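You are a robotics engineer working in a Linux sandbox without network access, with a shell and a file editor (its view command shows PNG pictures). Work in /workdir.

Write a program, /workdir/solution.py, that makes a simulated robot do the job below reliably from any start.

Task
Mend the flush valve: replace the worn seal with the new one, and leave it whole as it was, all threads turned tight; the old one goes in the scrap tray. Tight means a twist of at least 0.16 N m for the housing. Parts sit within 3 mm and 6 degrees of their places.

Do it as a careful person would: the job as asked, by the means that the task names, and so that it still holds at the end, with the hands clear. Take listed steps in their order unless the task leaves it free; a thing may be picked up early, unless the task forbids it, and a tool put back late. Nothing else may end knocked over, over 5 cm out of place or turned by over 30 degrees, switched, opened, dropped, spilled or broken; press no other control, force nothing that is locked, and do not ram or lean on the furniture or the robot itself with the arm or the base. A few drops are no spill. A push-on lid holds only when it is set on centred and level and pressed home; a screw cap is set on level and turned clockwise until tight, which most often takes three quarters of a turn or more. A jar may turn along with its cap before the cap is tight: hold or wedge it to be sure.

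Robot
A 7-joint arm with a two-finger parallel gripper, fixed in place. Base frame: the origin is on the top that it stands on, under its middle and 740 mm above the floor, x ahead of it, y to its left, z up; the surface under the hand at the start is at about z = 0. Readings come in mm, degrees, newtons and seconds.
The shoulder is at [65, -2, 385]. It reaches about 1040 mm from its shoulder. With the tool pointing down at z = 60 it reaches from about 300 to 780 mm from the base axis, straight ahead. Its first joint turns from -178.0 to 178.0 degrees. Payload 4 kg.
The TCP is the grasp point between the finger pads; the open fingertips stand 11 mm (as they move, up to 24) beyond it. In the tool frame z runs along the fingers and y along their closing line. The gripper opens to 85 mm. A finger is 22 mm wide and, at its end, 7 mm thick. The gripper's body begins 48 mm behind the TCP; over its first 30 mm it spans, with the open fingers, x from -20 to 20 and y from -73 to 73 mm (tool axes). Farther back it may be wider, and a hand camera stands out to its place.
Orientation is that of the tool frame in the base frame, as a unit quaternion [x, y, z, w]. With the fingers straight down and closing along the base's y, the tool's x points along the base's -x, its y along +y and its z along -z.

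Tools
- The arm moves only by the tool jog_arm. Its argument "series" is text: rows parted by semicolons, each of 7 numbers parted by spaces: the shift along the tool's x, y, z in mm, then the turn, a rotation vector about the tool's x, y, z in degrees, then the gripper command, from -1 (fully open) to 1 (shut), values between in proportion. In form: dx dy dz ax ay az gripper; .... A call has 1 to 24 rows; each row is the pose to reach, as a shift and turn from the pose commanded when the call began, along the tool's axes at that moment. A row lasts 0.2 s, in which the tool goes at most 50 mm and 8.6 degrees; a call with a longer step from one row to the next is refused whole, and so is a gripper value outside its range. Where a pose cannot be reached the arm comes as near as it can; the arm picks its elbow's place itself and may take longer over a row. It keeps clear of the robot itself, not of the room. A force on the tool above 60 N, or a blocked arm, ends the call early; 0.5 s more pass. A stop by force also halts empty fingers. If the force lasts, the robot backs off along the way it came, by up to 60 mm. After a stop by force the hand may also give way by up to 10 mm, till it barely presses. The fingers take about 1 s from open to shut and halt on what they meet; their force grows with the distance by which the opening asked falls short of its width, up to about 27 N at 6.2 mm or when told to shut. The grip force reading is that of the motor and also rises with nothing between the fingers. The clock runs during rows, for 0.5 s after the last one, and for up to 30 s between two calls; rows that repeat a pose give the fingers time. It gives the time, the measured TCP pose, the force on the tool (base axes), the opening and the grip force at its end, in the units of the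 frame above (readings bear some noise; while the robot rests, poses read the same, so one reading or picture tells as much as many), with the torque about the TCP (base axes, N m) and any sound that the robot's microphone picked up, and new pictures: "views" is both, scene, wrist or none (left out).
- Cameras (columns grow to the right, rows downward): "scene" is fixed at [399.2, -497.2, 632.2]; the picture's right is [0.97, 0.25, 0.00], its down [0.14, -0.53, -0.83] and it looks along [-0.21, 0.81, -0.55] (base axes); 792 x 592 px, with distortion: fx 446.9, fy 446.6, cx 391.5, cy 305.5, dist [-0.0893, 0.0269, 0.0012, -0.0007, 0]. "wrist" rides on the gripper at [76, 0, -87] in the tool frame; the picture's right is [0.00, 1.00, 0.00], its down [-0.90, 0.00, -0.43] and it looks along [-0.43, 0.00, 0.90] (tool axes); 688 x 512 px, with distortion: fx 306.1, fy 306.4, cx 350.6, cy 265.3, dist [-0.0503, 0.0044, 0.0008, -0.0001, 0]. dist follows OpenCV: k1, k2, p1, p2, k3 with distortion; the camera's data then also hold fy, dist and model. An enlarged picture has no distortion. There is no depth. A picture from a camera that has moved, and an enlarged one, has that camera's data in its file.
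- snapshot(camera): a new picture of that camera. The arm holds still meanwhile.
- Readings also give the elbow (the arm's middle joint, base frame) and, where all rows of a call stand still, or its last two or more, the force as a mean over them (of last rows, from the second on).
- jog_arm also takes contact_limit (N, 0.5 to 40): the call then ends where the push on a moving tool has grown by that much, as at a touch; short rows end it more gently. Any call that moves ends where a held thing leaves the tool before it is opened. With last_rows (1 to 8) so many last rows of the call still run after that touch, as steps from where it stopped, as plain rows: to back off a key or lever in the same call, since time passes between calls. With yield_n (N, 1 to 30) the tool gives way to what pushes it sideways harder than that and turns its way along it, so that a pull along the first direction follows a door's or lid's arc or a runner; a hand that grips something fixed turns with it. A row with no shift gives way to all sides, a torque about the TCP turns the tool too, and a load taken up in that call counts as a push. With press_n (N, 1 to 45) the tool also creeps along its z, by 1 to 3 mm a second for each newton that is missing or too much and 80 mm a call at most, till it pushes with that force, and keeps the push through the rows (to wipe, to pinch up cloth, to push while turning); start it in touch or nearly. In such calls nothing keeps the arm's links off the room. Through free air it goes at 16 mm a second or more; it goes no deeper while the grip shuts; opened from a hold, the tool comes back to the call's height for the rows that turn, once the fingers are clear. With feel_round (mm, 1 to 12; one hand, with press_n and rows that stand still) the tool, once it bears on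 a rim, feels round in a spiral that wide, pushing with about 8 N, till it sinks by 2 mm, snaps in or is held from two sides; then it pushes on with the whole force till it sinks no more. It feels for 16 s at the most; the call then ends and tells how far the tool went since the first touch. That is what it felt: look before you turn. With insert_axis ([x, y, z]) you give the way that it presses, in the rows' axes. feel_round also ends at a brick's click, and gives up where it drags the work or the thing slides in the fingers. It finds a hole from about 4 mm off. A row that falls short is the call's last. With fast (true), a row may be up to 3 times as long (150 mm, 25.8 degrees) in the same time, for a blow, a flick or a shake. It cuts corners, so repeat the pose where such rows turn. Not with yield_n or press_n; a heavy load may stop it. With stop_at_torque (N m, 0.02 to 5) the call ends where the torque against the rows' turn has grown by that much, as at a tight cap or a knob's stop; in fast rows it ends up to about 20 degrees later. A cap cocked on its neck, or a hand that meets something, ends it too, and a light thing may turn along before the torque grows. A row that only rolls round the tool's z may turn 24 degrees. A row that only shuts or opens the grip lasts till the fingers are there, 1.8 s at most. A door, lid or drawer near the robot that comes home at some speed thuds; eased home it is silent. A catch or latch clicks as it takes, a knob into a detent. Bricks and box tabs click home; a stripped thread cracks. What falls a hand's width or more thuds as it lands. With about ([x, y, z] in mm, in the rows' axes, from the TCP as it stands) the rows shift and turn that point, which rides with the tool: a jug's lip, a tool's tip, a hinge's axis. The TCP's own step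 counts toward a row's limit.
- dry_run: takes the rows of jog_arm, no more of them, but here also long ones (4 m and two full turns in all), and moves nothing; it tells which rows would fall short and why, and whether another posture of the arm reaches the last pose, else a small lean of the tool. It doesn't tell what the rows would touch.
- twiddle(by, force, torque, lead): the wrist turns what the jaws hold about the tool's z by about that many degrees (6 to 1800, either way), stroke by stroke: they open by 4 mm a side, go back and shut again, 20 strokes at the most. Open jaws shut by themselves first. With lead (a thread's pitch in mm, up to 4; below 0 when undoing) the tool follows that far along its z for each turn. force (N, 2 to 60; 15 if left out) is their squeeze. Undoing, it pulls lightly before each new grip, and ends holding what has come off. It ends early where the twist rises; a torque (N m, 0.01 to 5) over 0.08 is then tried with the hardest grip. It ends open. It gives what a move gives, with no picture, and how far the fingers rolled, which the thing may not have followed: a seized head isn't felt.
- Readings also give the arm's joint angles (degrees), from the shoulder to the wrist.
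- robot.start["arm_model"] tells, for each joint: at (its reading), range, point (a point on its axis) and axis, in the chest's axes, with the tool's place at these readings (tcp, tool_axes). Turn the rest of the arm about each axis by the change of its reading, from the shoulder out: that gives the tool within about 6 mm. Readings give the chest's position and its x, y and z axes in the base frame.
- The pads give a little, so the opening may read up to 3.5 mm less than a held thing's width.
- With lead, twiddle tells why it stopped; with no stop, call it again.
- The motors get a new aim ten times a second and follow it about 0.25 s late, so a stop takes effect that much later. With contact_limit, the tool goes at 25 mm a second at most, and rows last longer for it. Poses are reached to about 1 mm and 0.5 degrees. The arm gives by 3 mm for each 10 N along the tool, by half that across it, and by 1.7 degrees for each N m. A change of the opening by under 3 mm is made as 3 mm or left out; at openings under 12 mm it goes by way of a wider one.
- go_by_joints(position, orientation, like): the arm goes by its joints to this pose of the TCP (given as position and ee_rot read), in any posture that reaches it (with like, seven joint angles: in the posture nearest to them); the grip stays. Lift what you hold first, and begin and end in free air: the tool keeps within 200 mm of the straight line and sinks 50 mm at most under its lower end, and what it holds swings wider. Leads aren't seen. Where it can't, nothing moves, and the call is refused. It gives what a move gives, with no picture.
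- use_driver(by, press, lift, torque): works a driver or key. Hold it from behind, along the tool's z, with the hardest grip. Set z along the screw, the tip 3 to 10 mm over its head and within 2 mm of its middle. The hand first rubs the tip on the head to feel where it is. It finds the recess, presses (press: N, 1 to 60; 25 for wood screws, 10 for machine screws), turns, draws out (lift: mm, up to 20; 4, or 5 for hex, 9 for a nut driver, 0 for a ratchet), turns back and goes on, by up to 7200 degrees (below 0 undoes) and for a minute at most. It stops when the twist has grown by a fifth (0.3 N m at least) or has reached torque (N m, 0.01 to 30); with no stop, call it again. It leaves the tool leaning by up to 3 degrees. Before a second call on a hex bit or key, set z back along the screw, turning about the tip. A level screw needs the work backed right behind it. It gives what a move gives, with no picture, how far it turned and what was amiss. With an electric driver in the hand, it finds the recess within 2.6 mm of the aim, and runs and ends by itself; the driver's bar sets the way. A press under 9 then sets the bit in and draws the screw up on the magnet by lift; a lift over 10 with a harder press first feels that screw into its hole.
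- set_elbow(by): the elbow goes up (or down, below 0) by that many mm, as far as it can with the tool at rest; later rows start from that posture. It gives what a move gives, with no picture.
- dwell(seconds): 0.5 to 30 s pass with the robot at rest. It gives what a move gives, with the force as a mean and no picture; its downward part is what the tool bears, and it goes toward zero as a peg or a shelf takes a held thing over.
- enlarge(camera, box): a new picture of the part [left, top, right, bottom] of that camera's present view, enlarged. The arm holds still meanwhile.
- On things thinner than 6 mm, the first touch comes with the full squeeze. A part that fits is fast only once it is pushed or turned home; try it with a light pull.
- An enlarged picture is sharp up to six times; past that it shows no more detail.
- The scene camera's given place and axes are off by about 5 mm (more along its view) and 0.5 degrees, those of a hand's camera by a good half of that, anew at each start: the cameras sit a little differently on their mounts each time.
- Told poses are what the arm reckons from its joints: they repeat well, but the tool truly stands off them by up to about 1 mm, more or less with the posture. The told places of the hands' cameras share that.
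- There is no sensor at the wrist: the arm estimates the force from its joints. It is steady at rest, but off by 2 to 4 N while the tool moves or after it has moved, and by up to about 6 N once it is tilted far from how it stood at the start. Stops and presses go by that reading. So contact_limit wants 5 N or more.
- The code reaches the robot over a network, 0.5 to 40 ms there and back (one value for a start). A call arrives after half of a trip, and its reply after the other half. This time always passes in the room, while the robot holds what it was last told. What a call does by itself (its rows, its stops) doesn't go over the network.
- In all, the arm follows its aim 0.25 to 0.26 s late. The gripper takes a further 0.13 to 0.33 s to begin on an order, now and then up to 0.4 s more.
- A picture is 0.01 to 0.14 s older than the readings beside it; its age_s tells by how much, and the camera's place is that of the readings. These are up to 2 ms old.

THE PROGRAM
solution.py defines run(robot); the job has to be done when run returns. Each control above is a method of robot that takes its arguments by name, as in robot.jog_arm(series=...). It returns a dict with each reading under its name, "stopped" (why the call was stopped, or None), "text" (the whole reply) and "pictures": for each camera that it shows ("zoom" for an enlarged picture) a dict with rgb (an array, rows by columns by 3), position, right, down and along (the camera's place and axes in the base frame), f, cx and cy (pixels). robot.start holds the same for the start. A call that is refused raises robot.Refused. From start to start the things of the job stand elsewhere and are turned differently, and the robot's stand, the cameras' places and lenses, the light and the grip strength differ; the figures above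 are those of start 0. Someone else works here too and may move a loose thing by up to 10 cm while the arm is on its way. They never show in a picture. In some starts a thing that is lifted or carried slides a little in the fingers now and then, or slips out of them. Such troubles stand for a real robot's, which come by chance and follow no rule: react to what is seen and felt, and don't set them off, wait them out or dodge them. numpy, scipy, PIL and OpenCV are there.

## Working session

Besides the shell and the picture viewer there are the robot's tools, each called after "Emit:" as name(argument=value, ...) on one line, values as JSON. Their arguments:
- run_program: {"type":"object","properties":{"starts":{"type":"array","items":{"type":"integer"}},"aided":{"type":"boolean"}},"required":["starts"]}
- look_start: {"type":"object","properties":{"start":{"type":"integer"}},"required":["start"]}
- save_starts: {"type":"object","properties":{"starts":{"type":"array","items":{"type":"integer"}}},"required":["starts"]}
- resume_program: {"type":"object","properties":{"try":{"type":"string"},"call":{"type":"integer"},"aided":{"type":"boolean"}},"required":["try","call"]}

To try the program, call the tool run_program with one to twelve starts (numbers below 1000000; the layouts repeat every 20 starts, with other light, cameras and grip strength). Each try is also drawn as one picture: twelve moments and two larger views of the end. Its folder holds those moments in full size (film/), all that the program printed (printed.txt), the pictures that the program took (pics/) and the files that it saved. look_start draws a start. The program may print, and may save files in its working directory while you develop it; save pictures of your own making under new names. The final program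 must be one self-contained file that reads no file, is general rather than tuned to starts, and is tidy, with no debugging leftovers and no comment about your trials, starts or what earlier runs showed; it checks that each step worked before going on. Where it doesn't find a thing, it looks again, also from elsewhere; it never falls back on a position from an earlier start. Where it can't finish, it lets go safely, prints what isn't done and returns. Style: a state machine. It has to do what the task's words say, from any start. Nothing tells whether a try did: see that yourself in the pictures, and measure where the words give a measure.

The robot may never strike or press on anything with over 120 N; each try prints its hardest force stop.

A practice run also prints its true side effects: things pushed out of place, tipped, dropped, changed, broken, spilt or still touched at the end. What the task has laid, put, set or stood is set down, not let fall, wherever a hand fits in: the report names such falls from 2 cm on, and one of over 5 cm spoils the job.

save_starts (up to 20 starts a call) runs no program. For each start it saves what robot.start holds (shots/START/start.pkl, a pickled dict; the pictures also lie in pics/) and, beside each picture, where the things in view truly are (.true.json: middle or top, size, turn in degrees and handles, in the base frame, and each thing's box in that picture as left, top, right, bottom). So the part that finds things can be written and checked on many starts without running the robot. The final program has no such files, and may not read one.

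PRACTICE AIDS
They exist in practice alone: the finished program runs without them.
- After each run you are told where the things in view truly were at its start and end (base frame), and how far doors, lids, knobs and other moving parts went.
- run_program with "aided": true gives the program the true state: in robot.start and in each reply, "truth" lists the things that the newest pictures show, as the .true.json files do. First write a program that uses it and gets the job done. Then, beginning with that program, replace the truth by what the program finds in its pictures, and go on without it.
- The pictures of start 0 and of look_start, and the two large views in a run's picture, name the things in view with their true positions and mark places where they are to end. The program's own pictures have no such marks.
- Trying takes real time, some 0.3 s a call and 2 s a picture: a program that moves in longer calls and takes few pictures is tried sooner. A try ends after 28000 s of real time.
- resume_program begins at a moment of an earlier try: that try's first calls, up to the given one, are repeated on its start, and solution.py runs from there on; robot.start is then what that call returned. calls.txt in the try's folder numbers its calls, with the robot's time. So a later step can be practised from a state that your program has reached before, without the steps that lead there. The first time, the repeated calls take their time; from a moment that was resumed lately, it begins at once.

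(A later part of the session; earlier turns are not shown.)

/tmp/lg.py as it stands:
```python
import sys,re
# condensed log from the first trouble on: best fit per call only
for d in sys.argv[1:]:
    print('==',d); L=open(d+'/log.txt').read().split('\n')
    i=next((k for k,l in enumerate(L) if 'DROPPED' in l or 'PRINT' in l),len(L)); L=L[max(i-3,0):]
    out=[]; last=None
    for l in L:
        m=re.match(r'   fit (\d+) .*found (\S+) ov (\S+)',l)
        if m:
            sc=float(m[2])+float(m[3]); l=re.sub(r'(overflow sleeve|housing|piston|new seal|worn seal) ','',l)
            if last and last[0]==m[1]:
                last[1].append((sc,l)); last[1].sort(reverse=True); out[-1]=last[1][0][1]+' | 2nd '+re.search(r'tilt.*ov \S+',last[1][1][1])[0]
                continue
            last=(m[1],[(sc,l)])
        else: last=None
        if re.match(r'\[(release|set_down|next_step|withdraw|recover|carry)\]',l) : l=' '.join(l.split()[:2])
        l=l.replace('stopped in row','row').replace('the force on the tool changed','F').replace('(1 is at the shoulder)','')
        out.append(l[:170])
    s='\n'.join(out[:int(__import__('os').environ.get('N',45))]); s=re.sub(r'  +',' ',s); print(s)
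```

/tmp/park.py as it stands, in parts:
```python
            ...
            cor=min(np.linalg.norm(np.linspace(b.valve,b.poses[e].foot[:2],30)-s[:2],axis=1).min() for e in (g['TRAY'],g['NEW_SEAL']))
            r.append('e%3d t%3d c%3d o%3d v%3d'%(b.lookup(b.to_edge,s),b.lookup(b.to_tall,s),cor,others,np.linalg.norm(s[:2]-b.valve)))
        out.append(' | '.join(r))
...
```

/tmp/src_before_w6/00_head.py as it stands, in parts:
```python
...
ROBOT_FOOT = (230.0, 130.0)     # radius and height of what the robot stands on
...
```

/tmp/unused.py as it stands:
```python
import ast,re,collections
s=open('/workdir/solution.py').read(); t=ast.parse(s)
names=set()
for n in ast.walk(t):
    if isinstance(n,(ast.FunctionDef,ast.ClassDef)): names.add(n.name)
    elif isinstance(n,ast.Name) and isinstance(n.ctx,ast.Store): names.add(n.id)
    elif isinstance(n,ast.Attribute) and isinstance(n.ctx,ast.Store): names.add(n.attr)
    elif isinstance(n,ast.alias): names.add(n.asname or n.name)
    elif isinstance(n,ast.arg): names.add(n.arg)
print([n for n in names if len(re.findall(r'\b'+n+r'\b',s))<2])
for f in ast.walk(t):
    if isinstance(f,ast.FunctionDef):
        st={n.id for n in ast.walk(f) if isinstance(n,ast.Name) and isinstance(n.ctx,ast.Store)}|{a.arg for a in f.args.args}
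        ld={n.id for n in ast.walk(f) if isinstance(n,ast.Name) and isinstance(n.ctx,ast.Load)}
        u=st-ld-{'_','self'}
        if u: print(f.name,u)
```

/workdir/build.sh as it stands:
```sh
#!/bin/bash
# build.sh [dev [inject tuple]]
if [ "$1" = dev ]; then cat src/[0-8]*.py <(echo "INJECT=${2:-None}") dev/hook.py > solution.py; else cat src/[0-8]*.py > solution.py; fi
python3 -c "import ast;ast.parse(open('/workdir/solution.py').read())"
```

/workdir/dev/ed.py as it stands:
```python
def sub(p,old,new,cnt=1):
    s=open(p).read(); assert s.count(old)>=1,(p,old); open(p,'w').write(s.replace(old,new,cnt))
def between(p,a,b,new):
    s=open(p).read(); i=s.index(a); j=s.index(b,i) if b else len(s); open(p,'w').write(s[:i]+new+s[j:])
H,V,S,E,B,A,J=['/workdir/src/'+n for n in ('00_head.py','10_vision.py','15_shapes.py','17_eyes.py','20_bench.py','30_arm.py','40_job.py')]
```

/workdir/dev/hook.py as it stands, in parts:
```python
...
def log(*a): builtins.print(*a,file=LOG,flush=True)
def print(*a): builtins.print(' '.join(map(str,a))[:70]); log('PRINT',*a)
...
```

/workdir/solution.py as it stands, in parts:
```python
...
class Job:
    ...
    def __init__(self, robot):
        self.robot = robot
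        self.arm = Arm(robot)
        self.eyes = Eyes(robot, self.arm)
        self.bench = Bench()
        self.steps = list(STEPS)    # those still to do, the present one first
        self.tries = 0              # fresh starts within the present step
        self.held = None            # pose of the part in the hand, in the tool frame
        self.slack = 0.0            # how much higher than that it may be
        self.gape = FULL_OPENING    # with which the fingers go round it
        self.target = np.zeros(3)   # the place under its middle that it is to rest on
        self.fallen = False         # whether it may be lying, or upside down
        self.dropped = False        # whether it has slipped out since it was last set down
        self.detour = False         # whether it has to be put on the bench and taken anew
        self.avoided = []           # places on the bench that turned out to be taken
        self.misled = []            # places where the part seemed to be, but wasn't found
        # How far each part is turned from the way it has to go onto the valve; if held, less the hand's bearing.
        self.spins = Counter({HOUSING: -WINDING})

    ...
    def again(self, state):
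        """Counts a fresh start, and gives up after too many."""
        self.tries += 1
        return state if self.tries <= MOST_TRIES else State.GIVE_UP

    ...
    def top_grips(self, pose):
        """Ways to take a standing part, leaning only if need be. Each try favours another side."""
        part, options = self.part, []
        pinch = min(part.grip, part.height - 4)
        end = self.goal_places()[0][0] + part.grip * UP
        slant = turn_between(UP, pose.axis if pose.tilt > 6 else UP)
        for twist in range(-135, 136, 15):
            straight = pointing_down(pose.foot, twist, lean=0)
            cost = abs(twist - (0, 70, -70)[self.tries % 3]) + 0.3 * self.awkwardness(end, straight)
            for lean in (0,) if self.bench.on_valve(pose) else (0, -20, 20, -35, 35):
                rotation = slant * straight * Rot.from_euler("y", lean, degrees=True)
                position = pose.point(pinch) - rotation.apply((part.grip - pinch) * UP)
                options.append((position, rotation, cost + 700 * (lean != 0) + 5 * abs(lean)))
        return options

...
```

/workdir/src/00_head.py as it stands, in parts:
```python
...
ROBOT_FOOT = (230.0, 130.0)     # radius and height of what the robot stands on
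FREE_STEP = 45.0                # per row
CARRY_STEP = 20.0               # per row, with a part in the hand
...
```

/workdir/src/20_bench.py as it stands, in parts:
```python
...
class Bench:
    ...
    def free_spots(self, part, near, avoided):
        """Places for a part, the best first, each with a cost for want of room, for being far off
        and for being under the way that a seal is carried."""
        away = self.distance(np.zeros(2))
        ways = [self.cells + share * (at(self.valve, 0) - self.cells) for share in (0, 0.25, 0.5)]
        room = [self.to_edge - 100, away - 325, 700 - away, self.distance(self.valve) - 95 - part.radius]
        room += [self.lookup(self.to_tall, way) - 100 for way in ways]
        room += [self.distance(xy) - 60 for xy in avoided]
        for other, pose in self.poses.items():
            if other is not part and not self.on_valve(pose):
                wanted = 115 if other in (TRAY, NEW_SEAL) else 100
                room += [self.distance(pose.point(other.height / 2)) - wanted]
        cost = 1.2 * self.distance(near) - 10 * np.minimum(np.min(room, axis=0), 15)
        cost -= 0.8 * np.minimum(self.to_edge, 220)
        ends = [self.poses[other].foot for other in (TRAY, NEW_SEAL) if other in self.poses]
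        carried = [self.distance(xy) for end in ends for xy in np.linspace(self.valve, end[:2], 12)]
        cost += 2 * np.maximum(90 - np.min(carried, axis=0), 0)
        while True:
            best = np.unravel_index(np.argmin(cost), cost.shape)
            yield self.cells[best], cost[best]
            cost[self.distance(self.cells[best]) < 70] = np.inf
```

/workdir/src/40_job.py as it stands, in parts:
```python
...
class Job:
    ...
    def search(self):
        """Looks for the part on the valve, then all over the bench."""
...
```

Emit:
run_program(starts=[56,66,68,69,70,71,72,73,74,75,76,77])

```text
start 56: the program ran to its end; ended at 373 s after 285 calls; force stops 0; side effects: none; picture: runs/044_start56/film.png
truly, at the start (base frame, mm): new seal middle [550.0, -94.0, 7.0], turned -35.0 degrees; piston middle [500.0, 55.0, 115.0], turned 0.0 degrees; overflow sleeve middle [500.0, 55.0, 174.0], turned 0.0 degrees; housing middle [500.0, 55.0, 90.0], turned 0.0 degrees; worn seal middle [500.0, 55.0, 49.0], turned 0.0 degrees; scrap top [709.0, -42.0, 4.0], turned 27.0 degrees; leaflet middle [600.0, 261.0, 133.0], turned -4.0 degrees
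truly, at the end (base frame, mm): new seal middle [500.0, 55.0, 49.0], turned -33.0 degrees; piston middle [500.0, 55.0, 115.0], turned 0.0 degrees; overflow sleeve middle [500.0, 55.0, 174.0], turned 0.0 degrees; housing middle [500.0, 55.0, 90.0], turned 0.0 degrees; worn seal middle [710.0, -39.0, 11.0], turned -40.0 degrees; scrap top [710.0, -42.0, 4.0], turned 27.0 degrees; leaflet middle [600.0, 261.0, 133.0], turned -4.0 degrees; scrap tray middle [710.0, -42.0, 13.0], turned 27.0 degrees

start 66: the program ran to its end; ended at 396 s after 289 calls; force stops 0; side effects: none; picture: runs/044_start66/film.png
truly, at the start (base frame, mm): new seal middle [675.0, -53.0, 7.0], turned 52.0 degrees; piston middle [550.0, 105.0, 115.0], turned 0.0 degrees; overflow sleeve middle [550.0, 105.0, 174.0], turned 0.0 degrees; housing middle [550.0, 105.0, 90.0], turned 0.0 degrees; worn seal middle [550.0, 105.0, 49.0], turned 0.0 degrees; scrap top [805.0, 7.0, 4.0], turned 167.0 degrees
truly, at the end (base frame, mm): piston middle [551.0, 105.0, 115.0], turned 0.0 degrees; overflow sleeve middle [550.0, 105.0, 174.0], turned -1.0 degrees; housing middle [550.0, 105.0, 90.0], turned 1.0 degrees; worn seal middle [815.0, 5.0, 11.0], turned -11.0 degrees; scrap top [804.0, 8.0, 4.0], turned 167.0 degrees; leaflet middle [669.0, 290.0, 133.0], turned -6.0 degrees; scrap tray middle [804.0, 8.0, 13.0], turned 167.0 degrees

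start 68: the program ran to its end; ended at 375 s after 270 calls; force stops 0; side effects: none; picture: runs/044_start68/film.png
truly, at the start (base frame, mm): new seal middle [697.0, 65.0, 7.0], turned 107.0 degrees; piston middle [500.0, 105.0, 115.0], turned 0.0 degrees; overflow sleeve middle [500.0, 105.0, 174.0], turned 0.0 degrees; housing middle [500.0, 105.0, 90.0], turned 0.0 degrees; worn seal middle [500.0, 105.0, 49.0], turned 0.0 degrees; scrap top [623.0, -44.0, 4.0], turned -168.0 degrees
truly, at the end (base frame, mm): new seal middle [500.0, 104.0, 49.0], turned 100.0 degrees; piston middle [501.0, 105.0, 115.0], turned 0.0 degrees; overflow sleeve middle [500.0, 104.0, 174.0], turned 1.0 degrees; housing middle [500.0, 105.0, 90.0], turned 1.0 degrees; worn seal middle [634.0, -41.0, 11.0], turned -16.0 degrees; scrap top [624.0, -44.0, 4.0], turned -168.0 degrees; leaflet middle [513.0, 339.0, 133.0], turned 15.0 degrees; scrap tray middle [624.0, -44.0, 13.0], turned -168.0 degrees

start 69: the program ran to its end; ended at 380 s after 282 calls; force stops 0; side effects: none; picture: runs/044_start69/film.png
truly, at the start (base frame, mm): new seal middle [606.0, 16.0, 7.0], turned -132.0 degrees; piston middle [500.0, 105.0, 115.0], turned 0.0 degrees; overflow sleeve middle [500.0, 105.0, 174.0], turned 0.0 degrees; housing middle [500.0, 105.0, 90.0], turned 0.0 degrees; worn seal middle [500.0, 105.0, 49.0], turned 0.0 degrees; scrap top [785.0, 16.0, 4.0], turned 129.0 degrees; leaflet middle [687.0, 359.0, 133.0], turned -6.0 degrees
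truly, at the end (base frame, mm): piston middle [500.0, 104.0, 115.0], turned 0.0 degrees; overflow sleeve middle [500.0, 105.0, 174.0], turned -1.0 degrees; housing middle [500.0, 105.0, 90.0], turned 1.0 degrees; worn seal middle [793.0, 9.0, 11.0], turned 20.0 degrees; scrap top [785.0, 16.0, 4.0], turned 129.0 degrees; leaflet middle [687.0, 359.0, 133.0], turned -6.0 degrees; scrap tray middle [785.0, 16.0, 13.0], turned 129.0 degrees

start 70: the program ran to its end; ended at 370 s after 268 calls; force stops 0; side effects: none; picture: runs/044_start70/film.png
truly, at the start (base frame, mm): new seal middle [401.0, 475.0, 7.0], turned -26.0 degrees; piston middle [244.0, 393.0, 115.0], turned 45.0 degrees; overflow sleeve middle [244.0, 393.0, 174.0], turned 45.0 degrees; housing middle [244.0, 393.0, 90.0], turned 45.0 degrees; worn seal middle [244.0, 393.0, 49.0], turned 45.0 degrees; scrap top [421.0, 611.0, 4.0], turned 144.0 degrees; leaflet middle [95.0, 640.0, 133.0], turned 31.0 degrees
truly, at the end (base frame, mm): new seal middle [243.0, 393.0, 49.0], turned -29.0 degrees; piston middle [243.0, 393.0, 115.0], turned 45.0 degrees; overflow sleeve middle [244.0, 393.0, 174.0], turned 46.0 degrees; housing middle [244.0, 393.0, 90.0], turned 46.0 degrees; worn seal middle [416.0, 610.0, 11.0], turned 41.0 degrees; scrap top [422.0, 612.0, 4.0], turned 144.0 degrees; leaflet middle [95.0, 640.0, 133.0], turned 31.0 degrees; scrap tray middle [422.0, 612.0, 13.0], turned 144.0 degrees

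start 71: the program ran to its end; ended at 356 s after 273 calls; force stops 0; side effects: none; picture: runs/044_start71/film.png
truly, at the start (base frame, mm): new seal middle [375.0, 317.0, 7.0], turned 105.0 degrees; piston middle [244.0, 392.0, 115.0], turned 45.0 degrees; overflow sleeve middle [244.0, 392.0, 174.0], turned 45.0 degrees; housing middle [244.0, 392.0, 90.0], turned 45.0 degrees; worn seal middle [244.0, 392.0, 49.0], turned 45.0 degrees; scrap top [570.0, 516.0, 4.0], turned 41.0 degrees
truly, at the end (base frame, mm): new seal middle [244.0, 393.0, 49.0], turned 105.0 degrees; piston middle [243.0, 392.0, 115.0], turned 45.0 degrees; overflow sleeve middle [244.0, 392.0, 174.0], turned 45.0 degrees; housing middle [244.0, 392.0, 90.0], turned 46.0 degrees; worn seal middle [572.0, 528.0, 11.0], turned -5.0 degrees; scrap top [570.0, 516.0, 4.0], turned 41.0 degrees; leaflet middle [195.0, 640.0, 133.0], turned 26.0 degrees

start 72: the program ran to its end; ended at 399 s after 303 calls; force stops 0; side effects: none; picture: runs/044_start72/film.png
truly, at the start (base frame, mm): new seal middle [715.0, -52.0, 7.0], turned -129.0 degrees; piston middle [550.0, 55.0, 115.0], turned 0.0 degrees; overflow sleeve middle [550.0, 55.0, 174.0], turned 0.0 degrees; housing middle [550.0, 55.0, 90.0], turned 0.0 degrees; worn seal middle [550.0, 55.0, 49.0], turned 0.0 degrees; scrap top [865.0, 58.0, 4.0], turned -22.0 degrees; leaflet middle [586.0, 359.0, 133.0], turned 11.0 degrees
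truly, at the end (base frame, mm): new seal middle [550.0, 55.0, 49.0], turned -130.0 degrees; piston middle [550.0, 56.0, 115.0], turned 0.0 degrees; overflow sleeve middle [550.0, 56.0, 174.0], turned 0.0 degrees; housing middle [550.0, 55.0, 90.0], turned -3.0 degrees; worn seal middle [863.0, 60.0, 11.0], turned 13.0 degrees; scrap top [865.0, 57.0, 4.0], turned -22.0 degrees; leaflet middle [586.0, 359.0, 133.0], turned 11.0 degrees; scrap tray middle [865.0, 57.0, 13.0], turned -22.0 degrees
carry: the housing doesn't sit in the fingers as it should

start 73: the program ran to its end; ended at 274 s after 1326 calls; force stops 0; side effects: none; picture: runs/044_start73/film.png
truly, at the start (base frame, mm): new seal middle [439.0, -30.0, 7.0], turned -53.0 degrees; piston middle [450.0, 105.0, 115.0], turned 0.0 degrees; overflow sleeve middle [450.0, 105.0, 174.0], turned 0.0 degrees; housing middle [450.0, 105.0, 90.0], turned 0.0 degrees; worn seal middle [450.0, 105.0, 49.0], turned 0.0 degrees; scrap top [670.0, 80.0, 4.0], turned -95.0 degrees
truly, at the end (base frame, mm): new seal middle [439.0, -30.0, 7.0], turned -53.0 degrees; piston middle [450.0, 105.0, 115.0], turned 0.0 degrees; green float middle [451.0, 104.0, 126.0], turned 0.0 degrees; overflow sleeve middle [94.0, 172.0, 17.0], turned -68.0 degrees; housing middle [450.0, 105.0, 90.0], turned 0.0 degrees; worn seal middle [450.0, 105.0, 49.0], turned 0.0 degrees; scrap top [670.0, 80.0, 4.0], turned -95.0 degrees
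carry: the part slipped out of the fingers
approach: the overflow sleeve or its place is out of reach
approach: the overflow sleeve or its place is out of reach
approach: the overflow sleeve or its place is out of reach
approach: the overflow sleeve or its place is out of reach
approach: the overflow sleeve or its place is out of reach
approach: the overflow sleeve or its place is out of reach
approach: the overflow sleeve or its place is out of reach
approach: the overflow sleeve or its place is out of reach
approach: the overflow sleeve or its place is out of reach
approach: the overflow sleeve or its place is out of reach
approach: the overflow sleeve or its place is out of reach
approach: the overflow sleeve or its place is out of reach
Not done: overflow sleeve on the bench; housing on the bench; piston o

start 74: the program ran to its end; ended at 385 s after 287 calls; force stops 0; side effects: none; picture: runs/044_start74/film.png
truly, at the start (base frame, mm): new seal middle [720.0, 92.0, 7.0], turned 127.0 degrees; piston middle [500.0, 105.0, 115.0], turned 0.0 degrees; overflow sleeve middle [500.0, 105.0, 174.0], turned 0.0 degrees; housing middle [500.0, 105.0, 90.0], turned 0.0 degrees; worn seal middle [500.0, 105.0, 49.0], turned 0.0 degrees; scrap top [847.0, 34.0, 4.0], turned 61.0 degrees
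truly, at the end (base frame, mm): piston middle [499.0, 104.0, 115.0], turned 0.0 degrees; overflow sleeve middle [500.0, 105.0, 174.0], turned 0.0 degrees; housing middle [500.0, 105.0, 90.0], turned 0.0 degrees; worn seal middle [861.0, 46.0, 11.0], turned 9.0 degrees; scrap top [846.0, 34.0, 4.0], turned 61.0 degrees; leaflet middle [603.0, 386.0, 133.0], turned -2.0 degrees

start 75: the program ran to its end; ended at 374 s after 278 calls; force stops 0; side effects: none; picture: runs/044_start75/film.png
truly, at the start (base frame, mm): new seal middle [722.0, 16.0, 7.0], turned -63.0 degrees; piston middle [550.0, 5.0, 115.0], turned 0.0 degrees; overflow sleeve middle [550.0, 5.0, 174.0], turned 0.0 degrees; housing middle [550.0, 5.0, 90.0], turned 0.0 degrees; worn seal middle [550.0, 5.0, 49.0], turned 0.0 degrees; scrap top [761.0, -117.0, 4.0], turned -30.0 degrees
truly, at the end (base frame, mm): new seal middle [550.0, 5.0, 49.0], turned -65.0 degrees; piston middle [550.0, 5.0, 115.0], turned 0.0 degrees; overflow sleeve middle [550.0, 5.0, 174.0], turned 0.0 degrees; housing middle [550.0, 5.0, 90.0], turned 0.0 degrees; worn seal middle [770.0, -124.0, 11.0], turned -8.0 degrees; scrap top [761.0, -117.0, 4.0], turned -30.0 degrees; scrap tray middle [761.0, -117.0, 13.0], turned -30.0 degrees; leaflet middle [691.0, 300.0, 133.0], turned -3.0 degrees

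start 76: the program ran to its end; ended at 492 s after 385 calls; force stops 0; side effects: none; picture: runs/044_start76/film.png
truly, at the start (base frame, mm): new seal middle [550.0, -94.0, 7.0], turned -35.0 degrees; piston middle [500.0, 55.0, 115.0], turned 0.0 degrees; overflow sleeve middle [500.0, 55.0, 174.0], turned 0.0 degrees; housing middle [500.0, 55.0, 90.0], turned 0.0 degrees; worn seal middle [500.0, 55.0, 49.0], turned 0.0 degrees; scrap top [709.0, -43.0, 4.0], turned 27.0 degrees; leaflet middle [600.0, 261.0, 133.0], turned -4.0 degrees
truly, at the end (base frame, mm): new seal middle [500.0, 55.0, 49.0], turned -32.0 degrees; piston middle [500.0, 55.0, 115.0], turned 0.0 degrees; overflow sleeve middle [501.0, 54.0, 174.0], turned 8.0 degrees; housing middle [500.0, 55.0, 90.0], turned 0.0 degrees; worn seal middle [718.0, -40.0, 11.0], turned -54.0 degrees; scrap top [710.0, -43.0, 4.0], turned 27.0 degrees; leaflet middle [600.0, 261.0, 133.0], turned -4.0 degrees; scrap tray middle [710.0, -43.0, 13.0], turned 27.0 degrees
carry: the part slipped out of the fingers
approach: the overflow sleeve isn't where it was

start 77: the program ran to its end; ended at 383 s after 287 calls; force stops 0; side effects: none; picture: runs/044_start77/film.png
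truly, at the start (base frame, mm): new seal middle [374.0, 511.0, 7.0], turned 133.0 degrees; piston middle [385.0, 322.0, 115.0], turned 45.0 degrees; overflow sleeve middle [385.0, 322.0, 174.0], turned 45.0 degrees; housing middle [385.0, 322.0, 90.0], turned 45.0 degrees; worn seal middle [385.0, 322.0, 49.0], turned 45.0 degrees; scrap top [548.0, 487.0, 4.0], turned -163.0 degrees
truly, at the end (base frame, mm): new seal middle [386.0, 322.0, 49.0], turned 134.0 degrees; piston middle [385.0, 321.0, 115.0], turned 50.0 degrees; overflow sleeve middle [386.0, 322.0, 174.0], turned 45.0 degrees; housing middle [385.0, 322.0, 90.0], turned 46.0 degrees; worn seal middle [557.0, 485.0, 11.0], turned 47.0 degrees; scrap top [548.0, 487.0, 4.0], turned -163.0 degrees; scrap tray middle [548.0, 487.0, 13.0], turned -163.0 degrees; leaflet middle [258.0, 646.0, 133.0], turned 35.0 degrees
```

```bash
cd /workdir; sed -n '/\[lift\]/,$p' runs/044_start73/log.txt | grep -v "   dry" | cut -c1-170 | head -24; grep "   dry" runs/044_start73/log.txt | cut -c1-110 | sort | uniq -c | sort -rn | head -5; N=32 python3 /tmp/lg.py runs/044_start76;  N=14 python3 /tmp/lg.py runs/044_start72
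```

```text
[lift] 31 t=35.2 overflow sleeve [449.6 105.8 184.7] w 36.7 j7 7.0
[carry] 32 t=36.4 overflow sleeve [449.9 105.6 231.3] w 36.7 j7 8.1
   fit 34 overflow sleeve [449.6 105.4 220.9] moved [-0.1 -0.1  0.3] tilt 0.6 az 24 found 0.97 ov 0.99
   ! 36 38.9 [319.9, 120.2, 231.8] stopped in row 7: the held thing left the tool; the commanded pose is now the measured one 27.7
   SOUND 36 heard: thud
PRINT carry: the part slipped out of the fingers
[recover] 36 t=38.9 overflow sleeve [319.9 120.2 231.8] w 27.7 j7 -0.6
[search] 39 t=41.7 overflow sleeve [319.5 120.3 244.4] w 85.0 j7 0.2
   fit 41 overflow sleeve [447.0 105.7 176.5] moved [-2.8  0.7  2.5] tilt 2.5 az -89 found 0.10 ov 0.00
   fit 41 overflow sleeve [451.7 101.4 185.3] moved [ 1.9 -3.6 -0.7] tilt 1.6 az 161 found 0.14 ov 0.00
   fit 41 overflow sleeve [450.6 108.3 195.5] moved [ 0.8  3.3 -2.5] tilt 2.3 az -45 found 0.06 ov 0.00
   fit 41 overflow sleeve [448.6 104.3 211.6] moved [-1.3 -0.8  1.6] tilt 2.0 az -1 found 0.09 ov 0.00
[approach] 44 t=51.8 overflow sleeve [376.2 141.9 429.7] w 85.0 j7 -2.9
PRINT approach: the overflow sleeve or its place is out of reach
[recover] 139 t=51.8 overflow sleeve [376.2 141.9 429.7] w 85.0 j7 -2.9
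[search] 141 t=55.2 overflow sleeve [376.6 141.8 429.4] w 85.0 j7 -2.8
   fit 143 overflow sleeve [448.7 101.5 176.4] moved [-1.1 -3.6  2.4] tilt 1.6 az 128 found 0.15 ov 0.00
   fit 143 overflow sleeve [451.3 101.5 185.4] moved [ 1.4 -3.6 -0.6] tilt 1.4 az 151 found 0.11 ov 0.00
   fit 143 overflow sleeve [449.5 108.1 197.5] moved [-0.3  3.0 -0.5] tilt 2.5 az -107 found 0.07 ov 0.00
   fit 143 overflow sleeve [448.3 104.6 211.7] moved [-1.5 -0.5  1.7] tilt 1.6 az -13 found 0.08 ov 0.00
   by joints [54.5, -10.9, -8.7, 114.8, 2.1, 56.5, -10.2] None
[approach] 150 t=72.1 overflow sleeve [213.5 289.7 430.7] w 85.0 j7 -9.0
PRINT approach: the overflow sleeve or its place is out of reach
[recover] 245 t=72.1 overflow sleeve [213.5 289.7 430.7] w 85.0 j7 -9.0
     24    dry  row 5, 6 (row 5: the arm would meet the robot's body; short by 4.0 mm and 1.0 degr
     20    dry  row 5, 6 (row 5: the arm would meet the robot's body; short by 5.0 mm and 1.0 degr
     17    dry  row 6, 7 (row 6: the arm would meet the robot's body; short by 4.0 mm and 1.0 degr
     17    dry  row 4, 5 (row 4: the arm would meet the robot's body; short by 4.0 mm and 1.0 degr
     16    dry  row 2, 3 (row 2: joint 4 at its end (1 is at the shoulder); short by 120.0 mm and 
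== runs/044_start76
[lift] 264 t=347.2 overflow sleeve [370.8 51.1 36.2] w 37.1 j7 21.0
[carry] 265
 ! 267 349.8 [371.3, 50.7, 170.9] row 7: the held thing left the tool; the commanded pose is now the measured one 25.8
PRINT carry: the part slipped out of the fingers
[recover] 267
[search] 270 t=353.2 overflow sleeve [370.4 50.4 244.6] w 85.3 j7 25.0
 fit 272 [497.2 54.9 176.9] moved [-3.1 0.4 2.9] tilt 1.3 az -86 found 0.14 ov 0.06 | 2nd tilt 0.3 az 24 found 0.14 ov 0.05
[approach] 275 t=362.1 overflow sleeve [430.4 58.3 429.7] w 85.3 j7 -1.7
 fit 280 [414.9 65.5 16.0] moved [-1.1 2.1 -0.6] tilt 85.6 az 15 found 0.39 ov 0.91 | 2nd tilt 83.9 az -165 found 0.34 ov 0.84
PRINT approach: the overflow sleeve isn't where it was
[recover] 280
[search] 282 t=371.3 overflow sleeve [419.0 67.0 244.9] w 85.3 j7 83.9
 fit 284 [500.9 58.2 184.6] moved [ 0.6 3.6 -1.4] tilt 1.1 az -117 found 0.14 ov 0.05 | 2nd tilt 2.7 az 106 found 0.14 ov 0.05
[approach] 293 t=388.0 overflow sleeve [ 445.6 -101.8 429.6] w 85.3 j7 7.3
 fit 299 [412.7 68.9 13.1] moved [ 0.4 -1.1 -3.5] tilt 79.8 az 18 found 0.61 ov 0.78 | 2nd tilt 81.5 az 179 found 0.40 ov 0.84
[grasp] 299 t=395.1 overflow sleeve [451.1 66.2 176.7] w 85.3 j7 23.0
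 ! 305 404.2 [431.2, 77.0, 38.9] row 7: F 62.6
[lift] 306 t=405.5 overflow sleeve [431.0 77.2 40.0] w 37.7 j7 109.8
[carry] 307
 fit 310 [416.6 66.3 230.1] moved [2.2 1.0 6.8] tilt 82.0 az 19 found 0.67 ov 0.97
 fit 315 [367.7 71.5 35.8] moved [-0.5 -0.4 0.5] tilt 87.5 az 138 found 0.65 ov 0.97
[set_down] 316
 ! 321 424.7 [356.4, 83.0, 28.3] row 6: F 37.7
[release] 321
[approach] 324 t=428.5 overflow sleeve [356.3 82.6 94.7] w 85.3 j7 -55.9
 fit 328 [369.7 68.7 16.4] moved [-0.3 -0.5 -0.3] tilt 84.0 az 139 found 0.97 ov 0.98 | 2nd tilt 85.0 az -38 found 0.52 ov 0.89
[grasp] 328 t=431.3 overflow sleeve [370.6 70.4 130.6] w 85.3 j7 -2.8
[lift] 337 t=445.6 overflow sleeve [352.6 84.4 25.8] w 37.1 j7 -29.2
[carry] 338
 fit 341 [369.5 67.5 58.7] moved [-0.5 -0.3 -0.1] tilt 84.2 az 139 found 0.99 ov 0.56
 fit 345 [349.2 78.7 36.9] moved [ 0.5 -0.9 -0.5] tilt 0.3 az -47 found 1.00 ov 0.76
[set_down] 346
== runs/044_start72
[lift] 219 t=258.1 housing [660.1 141.3 111.7] w 58.0 j7 -5.5
[carry] 220
 fit 223 [662.9 141.3 255.4] moved [ 1.7 0.3 -0.1] tilt 1.3 az -163 found 0.34 ov 0.68
PRINT carry: the housing doesn't sit in the fingers as it should
[recover] 223
[carry] 223
[set_down] 227
 ! 229 267.5 [660.3, 139.9, 126.7] row 10: F 57.6
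[release] 229
[approach] 232 t=270.7 housing [660.3 140.2 163.7] w 85.1 j7 -4.6
 fit 236 [659.3 139.7 60.2] moved [-2.3 -0.2 0.7] tilt 0.1 az -116 found 0.88 ov 0.90 | 2nd tilt 179.7 az -90 found 0.13 ov 0.83
[grasp] 236 t=273.2 housing [659.6 139.7 183.4] w 85.1 j7 -69.3
[lift] 245 t=283.1 housing [659.7 139.6 112.7] w 58.0 j7 -68.9
[carry] 246
```

View /workdir/runs/044_start73/film.png

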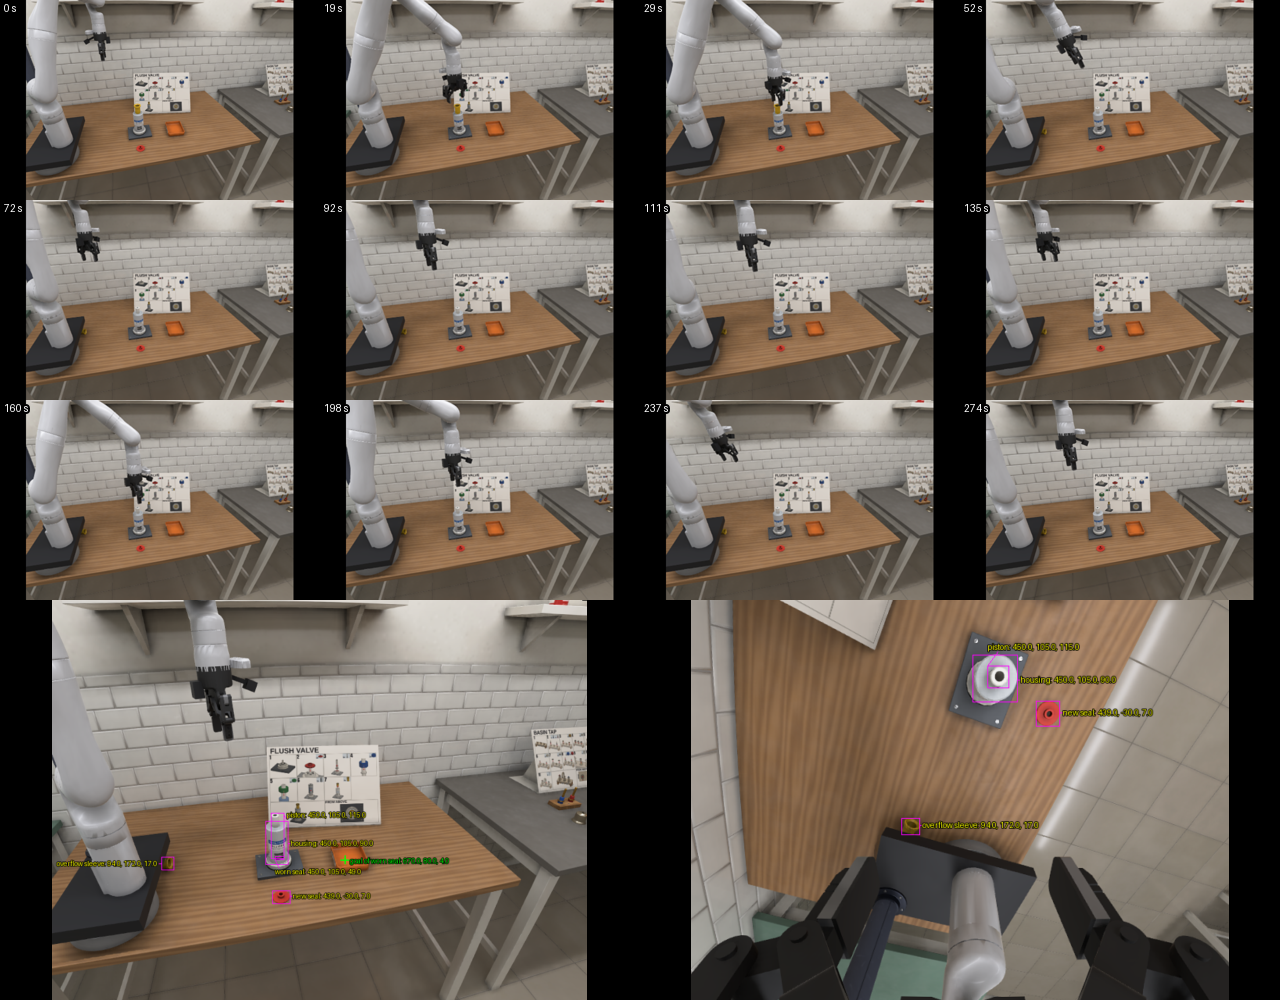

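```bash
cd /workdir; cat > /tmp/roll.py <<'EOF'
import re,glob,numpy as np
def vec(s): return np.array([float(x) for x in re.split(r'[ ,]+',s.strip())])
rows=[]
for d in sorted(glob.glob('/workdir/runs/0[2-9]*_start*')):
    try: L=open(d+'/log.txt').read().split('\n')
    except: continue
    part=''; 
    for i,l in enumerate(L):
        m=re.match(r'\[(\w+)\] \d+ t=\S+ ([a-z ]+) \[([^\]]*)\]',l)
        if m: part=m.group(2); st=m.group(1); P0=vec(m.group(3))
        nat='held thing left' in l and st in('carry','lift','insert','set_down')
        if 'DROPPED' in l or nat:
            p=vec(re.search(r'\[([^\]]*)\]',l).group(1)); q=None
            for k in L[i+1:]:
                m=re.match(r'   fit \d+ '+part+r' \[([^\]]*)\].*tilt (\S+) .*found (\S+) ov (\S+)',k)
                if m and float(m.group(3))>0.38 and float(m.group(4))>0.5: q=vec(m.group(1)); t=float(m.group(2)); break
            rows.append((part,d.split('/')[-1],'nat' if nat else 'inj',p,q,None if q is None else t,P0))
for r in sorted(rows,key=lambda r:(r[0],r[3][2])):
    print('%-8s %-12s %s at'%(r[0][:8],r[1],r[2]),r[3].round(),'from',r[6].round(),'lost' if r[4] is None else 'roll %4.0f %s tilt %.0f'%(np.linalg.norm((r[4]-r[3])[:2]),(r[4]-r[3])[:2].round(),r[5]))
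EOF
python3 /tmp/roll.py | grep -v "^worn\|^new" ; python3 /tmp/roll.py | grep "^worn\|^new" | grep nat
```

```text
housing  032_start4   inj at [590. 110. 161.] from [500.   5. 308.] roll    2 [0. 2.] tilt 180
housing  032_start3   inj at [491. 160. 162.] from [401.  56. 308.] roll  108 [80. 73.] tilt 89
housing  032_start0   inj at [340. -20. 179.] from [401. 105. 308.] roll  230 [-198.  117.] tilt 90
housing  032_start1   inj at [530. 160. 180.] from [400. 105. 307.] roll   79 [-74.  29.] tilt 90
housing  033_start9   nat at [501. 104. 238.] from [500. 104. 160.] roll    0 [-0.  0.] tilt 0
housing  038_start33  nat at [451. 105. 254.] from [451. 105. 161.] roll    2 [-2. -0.] tilt 5
housing  042_start8   nat at [499. 104. 282.] from [499. 105. 161.] roll    1 [1. 1.] tilt 6
housing  036_start17  inj at [377. 269. 308.] from [359. 180. 124.] roll   96 [-12. -96.] tilt 93
housing  032_start5   inj at [395.  52. 308.] from [500.  55. 307.] roll   59 [-59.   1.] tilt 88
housing  027_start5   nat at [370.  50. 308.] from [500.  56. 309.] lost
housing  032_start2   inj at [436. -26. 308.] from [350.  56. 308.] roll   84 [ 46. -70.] tilt 90
overflow 031_start1   inj at [300. 190.  85.] from [401. 105. 232.] roll   51 [  5. -51.] tilt 84
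overflow 031_start4   inj at [369.  11.  85.] from [500.   5. 232.] roll  202 [-159.  126.] tilt 84
overflow 031_start3   inj at [530.  40.  86.] from [401.  56. 232.] roll   50 [-23.  45.] tilt 84
overflow 031_start0   inj at [309. 200. 103.] from [401. 106. 233.] roll   57 [-14. -56.] tilt 85
overflow 044_start76  nat at [371.  51. 171.] from [370.  51.  48.] roll   46 [44. 15.] tilt 86
overflow 038_start36  nat at [451.  36. 232.] from [380.  10.  48.] roll  131 [-130.    6.] tilt 84
overflow 044_start73  nat at [320. 120. 232.] from [450. 106. 231.] lost
overflow 037_start19  inj at [543.   9. 232.] from [578.  10.  46.] roll   12 [-12.  -3.] tilt 82
overflow 031_start2   inj at [307. 153. 232.] from [350.  55. 232.] roll   39 [39.  4.] tilt 84
overflow 037_start1   inj at [486. 145. 232.] from [519. 160.  47.] roll   24 [21. 12.] tilt 84
overflow 037_start6   inj at [456. 101. 232.] from [419. 100.  49.] lost
overflow 031_start5   inj at [448. 153. 232.] from [501.  55. 232.] roll  128 [-126.  -19.] tilt 84
overflow 033_start9   nat at [380. 150. 233.] from [501. 104. 233.] roll  166 [-147.   77.] tilt 85
overflow 031_start4   nat at [346.  35. 285.] from [212. 161.  39.] lost
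piston   033_start8   inj at [620. 159. 187.] from [500. 105. 205.] roll    3 [2. 2.] tilt 2
piston   036_start5   inj at [499. -23. 203.] from [498. -80. 134.] roll   43 [ -4. -43.] tilt 1
piston   036_start0   inj at [400. 105. 203.] from [469. -11. 134.] roll  164 [  93. -136.] tilt 88
piston   033_start7   inj at [360. -60. 204.] from [400.   5. 203.] roll   98 [ 18. -97.] tilt 90
piston   036_start8   inj at [562. 136. 204.] from [609. 160. 134.] roll   33 [31. 12.] tilt 1
piston   036_start11  inj at [237. 336. 204.] from [230. 260. 134.] roll   19 [ -8. -18.] tilt 1
piston   033_start9   inj at [432.  74. 204.] from [500. 104. 204.] roll   76 [-65. -40.] tilt 95
piston   033_start10  inj at [278. 374. 204.] from [245. 392. 204.] roll  136 [120. -63.] tilt 88
piston   033_start11  inj at [234. 298. 204.] from [244. 392. 204.] roll  129 [  28. -126.] tilt 90
piston   033_start6   inj at [541.  88. 204.] from [550. 104. 204.] roll   95 [-67. -67.] tilt 94
piston   036_start14  inj at [470.  56. 205.] from [430. -10. 134.] lost
piston   037_start14  inj at [544.  68. 205.] from [601.  20. 134.] roll  137 [  26. -134.] tilt 91
new seal 036_start0   nat at [402. 105.  80.] from [401. 106. 111.] roll    1 [-1. -0.] tilt 0
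worn sea 041_start4   nat at [581.  19.  37.] from [582.  22.  35.] roll    5 [ 4. -2.] tilt 163
worn sea 041_start12  nat at [662.  52.  38.] from [664.  51.  29.] roll    7 [6. 4.] tilt 0
worn sea 041_start4   nat at [582.  18.  38.] from [583.  22.  35.] roll    1 [-1.  0.] tilt 178
worn sea 041_start12  nat at [730.  41. 324.] from [669.  44. 430.] roll  127 [-117.   50.] tilt 22
```

```bash
cd /workdir; rm -rf /tmp/src_before_w6; cp -r src /tmp/src_before_w6; python3 - <<'EOF'
exec(open('/workdir/dev/ed.py').read())
sub(B,'''        cost -= 0.8 * np.minimum(self.to_edge, 220)
''','''        cost -= 0.8 * np.minimum(self.to_edge, away - ROBOT_FOOT[0]).clip(None, 220)
''')
EOF
sed -i "s/v%3d'%(/v%3d a%3d'%(/; s/np.linalg.norm(s\[:2\]-b.valve)))/np.linalg.norm(s[:2]-b.valve),np.hypot(*s[:2])))/" /tmp/park.py; python3 /tmp/park.py
```

```text
32 e260 t190 c130 o310 v130 a424 | e190 t136 c 93 o202 v144 a676 | e150 t300 c132 o120 v132 a472
-> e230 t140 c131 o322 v131 a443 | e190 t136 c 93 o202 v144 a676 | e190 t260 c137 o120 v137 a430
33 e260 t234 c131 o188 v131 a341 | e200 t120 c 88 o143 v141 a597 | e160 t128 c134 o116 v134 a439
-> e200 t121 c 87 o150 v132 a588 | e170 t148 c138 o202 v138 a416 | e170 t290 c 80 o129 v145 a560
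34 e250 t194 c129 o348 v129 a386 | e170 t310 c 97 o170 v140 a580 | e164 t300 c131 o120 v131 a420
-> e200 t143 c131 o344 v131 a412 | e170 t310 c 97 o170 v140 a580 | e164 t300 c131 o160 v131 a420
35 e260 t228 c129 o303 v129 a420 | e150 t330 c139 o120 v139 a482 | e170 t114 c145 o114 v145 a463
-> e220 t167 c131 o297 v131 a434 | e190 t294 c140 o130 v140 a435 | e130 t350 c116 o134 v134 a565
36 e220 t172 c128 o200 v128 a380 | e120 t280 c125 o117 v174 a431 | e250 t110 c 57 o127 v129 a632
-> e174 t220 c116 o150 v131 a411 | e250 t134 c150 o116 v150 a355 | e250 t110 c 57 o127 v129 a632
37 e176 t128 c 99 o141 v130 a488 | e127 t201 c148 o117 v148 a376 | e240 t120 c242 o116 v246 a376
38 e270 t200 c120 o147 v129 a383 | e180 t288 c104 o129 v137 a600 | e190 t120 c217 o114 v217 a355
-> e200 t120 c133 o211 v133 a429 | e180 t288 c104 o129 v137 a600 | e240 t230 c119 o114 v143 a366
39 e210 t126 c132 o321 v132 a349 | e180 t245 c138 o160 v138 a349 | e270 t117 c 67 o130 v140 a590
-> e270 t120 c 62 o131 v130 a580 | e150 t281 c138 o221 v139 a386 | e210 t126 c132 o192 v132 a349
40 e200 t156 c133 o261 v133 a341 | e130 t240 c138 o206 v138 a340 | e130 t321 c122 o120 v138 a460
-> e140 t311 c112 o134 v129 a460 | e170 t120 c138 o253 v138 a374 | e130 t240 c138 o120 v138 a340
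41 e180 t123 c133 o291 v133 a341 | e140 t260 c136 o186 v139 a361 | e210 t114 c 53 o125 v128 a541
-> e140 t300 c116 o148 v134 a401 | e170 t114 c139 o245 v139 a346 | e210 t114 c 53 o125 v128 a541
42 e160 t325 c114 o134 v131 a441 | e120 t235 c135 o117 v135 a339 | e180 t117 c129 o205 v129 a336
-> e160 t325 c114 o134 v131 a441 | e120 t235 c135 o117 v135 a339 | e180 t110 c 95 o120 v122 a425
43 e160 t322 c 93 o230 v132 a482 | e130 t241 c139 o141 v139 a347 | e170 t117 c 69 o136 v131 a505
-> e160 t322 c 93 o230 v132 a482 | e120 t263 c141 o123 v141 a368 | e170 t117 c 69 o136 v131 a505
44 e250 t200 c129 o199 v129 a370 | e170 t120 c 93 o126 v138 a600 | e180 t107 c124 o111 v124 a431
-> e170 t280 c112 o131 v131 a407 | e200 t120 c141 o161 v141 a388 | e170 t117 c 94 o134 v132 a590
45 e260 t238 c130 o286 v130 a374 | e180 t288 c138 o117 v138 a413 | e150 t136 c134 o125 v134 a462
-> e190 t280 c131 o237 v131 a411 | e180 t183 c139 o181 v139 a414 | e150 t274 c113 o117 v136 a526
46 e251 t126 c130 o301 v130 a431 | e150 t228 c135 o120 v140 a470 | e160 t237 c221 o114 v221 a350
-> e251 t126 c130 o301 v130 a431 | e150 t228 c135 o120 v140 a470 | e240 t120 c 23 o132 v132 a684
47 e230 t120 c 81 o131 v134 a531 | e150 t130 c140 o224 v140 a341 | e160 t240 c131 o177 v133 a347
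-> e230 t120 c 81 o131 v134 a531 | e140 t275 c126 o151 v140 a382 | e150 t120 c135 o215 v135 a351
48 e240 t120 c130 o290 v130 a383 | e130 t231 c135 o120 v140 a420 | e240 t107 c 73 o127 v122 a630
-> e160 t200 c131 o231 v131 a400 | e240 t110 c 75 o120 v131 a640 | e120 t262 c 79 o107 v125 a500
49 e260 t228 c130 o249 v130 a383 | e220 t120 c 93 o143 v141 a650 | e170 t114 c138 o117 v138 a460
-> e220 t120 c 90 o142 v132 a640 | e190 t142 c139 o231 v139 a433 | e170 t290 c137 o180 v137 a400
50 e240 t174 c129 o304 v129 a354 | e169 t187 c143 o128 v143 a339 | e134 t313 c110 o149 v132 a488
-> e176 t130 c133 o297 v133 a414 | e134 t245 c140 o228 v140 a389 | e141 t299 c 97 o120 v133 a509
51 e247 t161 c129 o243 v129 a354 | e162 t187 c132 o128 v143 a339 | e233 t120 c 42 o159 v137 a594
-> e205 t117 c135 o267 v135 a386 | e141 t214 c117 o134 v143 a360 | e233 t120 c 42 o159 v137 a594
```

```bash
cd /workdir; python3 - <<'EOF'
exec(open('/workdir/dev/ed.py').read())
sub(B,'''        cost -= 0.8 * np.minimum(self.to_edge, away - ROBOT_FOOT[0]).clip(None, 220)
''','''        cost += 400 * np.exp(-np.array([self.to_edge, away + 30 - ROBOT_FOOT[0]]) / ROLL).sum(axis=0)
''')
sub(B,'''        """Places for a part, the best first, each with a cost for want of room, for being far off
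        and for being under the way that a seal is carried."""
''','''        """Places for a part, the best first, each with a cost.

        It counts want of room, a long way, the risk that the part rolls off the bench or under the
        robot if it falls there, and being under the way that a seal is carried.
        """
''')
sub(H,'''FREE_STEP =''','''ROLL = 90.0                     # how far a part tends to roll after a fall
FREE_STEP =''')
EOF
python3 /tmp/park.py
```

```text
32 e260 t190 c130 o310 v130 a424 | e190 t136 c 93 o202 v144 a676 | e150 t300 c132 o120 v132 a472
-> e190 t131 c 93 o208 v129 a657 | e270 t180 c140 o243 v140 a415 | e160 t290 c131 o120 v131 a461
33 e260 t234 c131 o188 v131 a341 | e200 t120 c 88 o143 v141 a597 | e160 t128 c134 o116 v134 a439
-> e200 t121 c 87 o150 v132 a588 | e170 t290 c 80 o129 v145 a560 | e170 t142 c132 o192 v132 a425
34 e250 t194 c129 o348 v129 a386 | e170 t310 c 97 o170 v140 a580 | e164 t300 c131 o120 v131 a420
-> e180 t300 c 87 o165 v132 a580 | e180 t120 c 82 o132 v141 a645 | e230 t174 c132 o246 v132 a392
35 e260 t228 c129 o303 v129 a420 | e150 t330 c139 o120 v139 a482 | e170 t114 c145 o114 v145 a463
-> e270 t218 c129 o303 v129 a420 | e150 t330 c139 o130 v139 a482 | e140 t340 c 87 o120 v130 a602
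36 e220 t172 c128 o200 v128 a380 | e120 t280 c125 o117 v174 a431 | e250 t110 c 57 o127 v129 a632
-> e260 t136 c130 o231 v130 a373 | e158 t240 c112 o120 v140 a424 | e250 t110 c 57 o127 v129 a632
37 e176 t128 c 99 o141 v130 a488 | e127 t201 c148 o117 v148 a376 | e240 t120 c242 o116 v246 a376
38 e270 t200 c120 o147 v129 a383 | e180 t288 c104 o129 v137 a600 | e190 t120 c217 o114 v217 a355
-> e180 t290 c103 o135 v130 a590 | e270 t190 c132 o161 v139 a376 | e180 t100 c 87 o123 v119 a604
39 e210 t126 c132 o321 v132 a349 | e180 t245 c138 o160 v138 a349 | e270 t117 c 67 o130 v140 a590
-> e270 t120 c 62 o131 v130 a580 | e200 t117 c138 o252 v138 a351 | e130 t288 c 94 o131 v135 a478
40 e200 t156 c133 o261 v133 a341 | e130 t240 c138 o206 v138 a340 | e130 t321 c122 o120 v138 a460
-> e140 t311 c112 o134 v129 a460 | e170 t120 c138 o253 v138 a374 | e170 t104 c 98 o121 v138 a533
41 e180 t123 c133 o291 v133 a341 | e140 t260 c136 o186 v139 a361 | e210 t114 c 53 o125 v128 a541
-> e140 t310 c106 o130 v135 a421 | e170 t114 c139 o255 v139 a346 | e210 t114 c 53 o125 v128 a541
42 e160 t325 c114 o134 v131 a441 | e120 t235 c135 o117 v135 a339 | e180 t117 c129 o205 v129 a336
-> e160 t325 c114 o134 v131 a441 | e180 t300 c135 o121 v223 a560 | e180 t110 c 95 o120 v122 a425
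43 e160 t322 c 93 o230 v132 a482 | e130 t241 c139 o141 v139 a347 | e170 t117 c 69 o136 v131 a505
-> e160 t322 c 93 o230 v132 a482 | e170 t120 c 65 o126 v137 a515 | e130 t261 c131 o121 v131 a366
44 e250 t200 c129 o199 v129 a370 | e170 t120 c 93 o126 v138 a600 | e180 t107 c124 o111 v124 a431
-> e170 t117 c 94 o134 v132 a590 | e260 t190 c139 o213 v139 a360 | e150 t333 c121 o131 v183 a657
45 e260 t238 c130 o286 v130 a374 | e180 t288 c138 o117 v138 a413 | e150 t136 c134 o125 v134 a462
-> e270 t244 c130 o283 v130 a373 | e150 t272 c108 o133 v138 a536 | e160 t148 c132 o120 v132 a449
46 e251 t126 c130 o301 v130 a431 | e150 t228 c135 o120 v140 a470 | e160 t237 c221 o114 v221 a350
-> e251 t126 c130 o301 v130 a431 | e150 t228 c135 o120 v140 a470 | e240 t120 c 23 o132 v132 a684
47 e230 t120 c 81 o131 v134 a531 | e150 t130 c140 o224 v140 a341 | e160 t240 c131 o177 v133 a347
-> e230 t120 c 81 o131 v134 a531 | e140 t275 c126 o151 v140 a382 | e150 t120 c135 o215 v135 a351
48 e240 t120 c130 o290 v130 a383 | e130 t231 c135 o120 v140 a420 | e240 t107 c 73 o127 v122 a630
49 e260 t228 c130 o249 v130 a383 | e220 t120 c 93 o143 v141 a650 | e170 t114 c138 o117 v138 a460
-> e220 t120 c 90 o142 v132 a640 | e270 t224 c140 o262 v140 a376 | e160 t305 c131 o125 v131 a420
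50 e240 t174 c129 o304 v129 a354 | e169 t187 c143 o128 v143 a339 | e134 t313 c110 o149 v132 a488
-> e219 t180 c130 o304 v130 a370 | e127 t317 c114 o147 v141 a495 | e162 t210 c133 o138 v133 a360
51 e247 t161 c129 o243 v129 a354 | e162 t187 c132 o128 v143 a339 | e233 t120 c 42 o159 v137 a594
-> e226 t139 c130 o255 v130 a370 | e233 t116 c 48 o167 v151 a608 | e162 t201 c118 o147 v132 a353
```

```bash
cd /workdir; python3 - <<'EOF'
exec(open('/workdir/dev/ed.py').read())
sub(J,'# fresh starts within the present step','# new attempts within the present step')
sub(J,'"""Counts a fresh start, and gives up after too many."""','"""Counts a new attempt, and gives up after too many."""')
sub(J,'Each try favours another side.','Each attempt favours another side.')
EOF
./build.sh; awk 'length>120{print FILENAME": "FNR}' solution.py; grep -n "open(\|pickle\|truth\|INJECT\|import os\|print(" solution.py; python3 /tmp/unused.py; python3 -m pyflakes solution.py 2>&1 | head; wc -l solution.py; md5sum solution.py
```

```text
858:                print(f"{state.name.lower()}: {trouble}")
1386:        print(f"The {part.name} is nowhere to be seen.")
1390:        print("Not done:", "; ".join(f"{part.name} {goal.value}" for part, goal in self.steps))
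['unscrew', 'find_valve', 'give_up', 'next_step', 'release', 'grasp', 'approach', 'insert', 'lift', 'set_down', 'verify', 'carry', 'withdraw', 'tighten', 'recover']
python3.13: No module named pyflakes
1402 solution.py
94071942213df2ee776e79c6a9da51fe  solution.py
```

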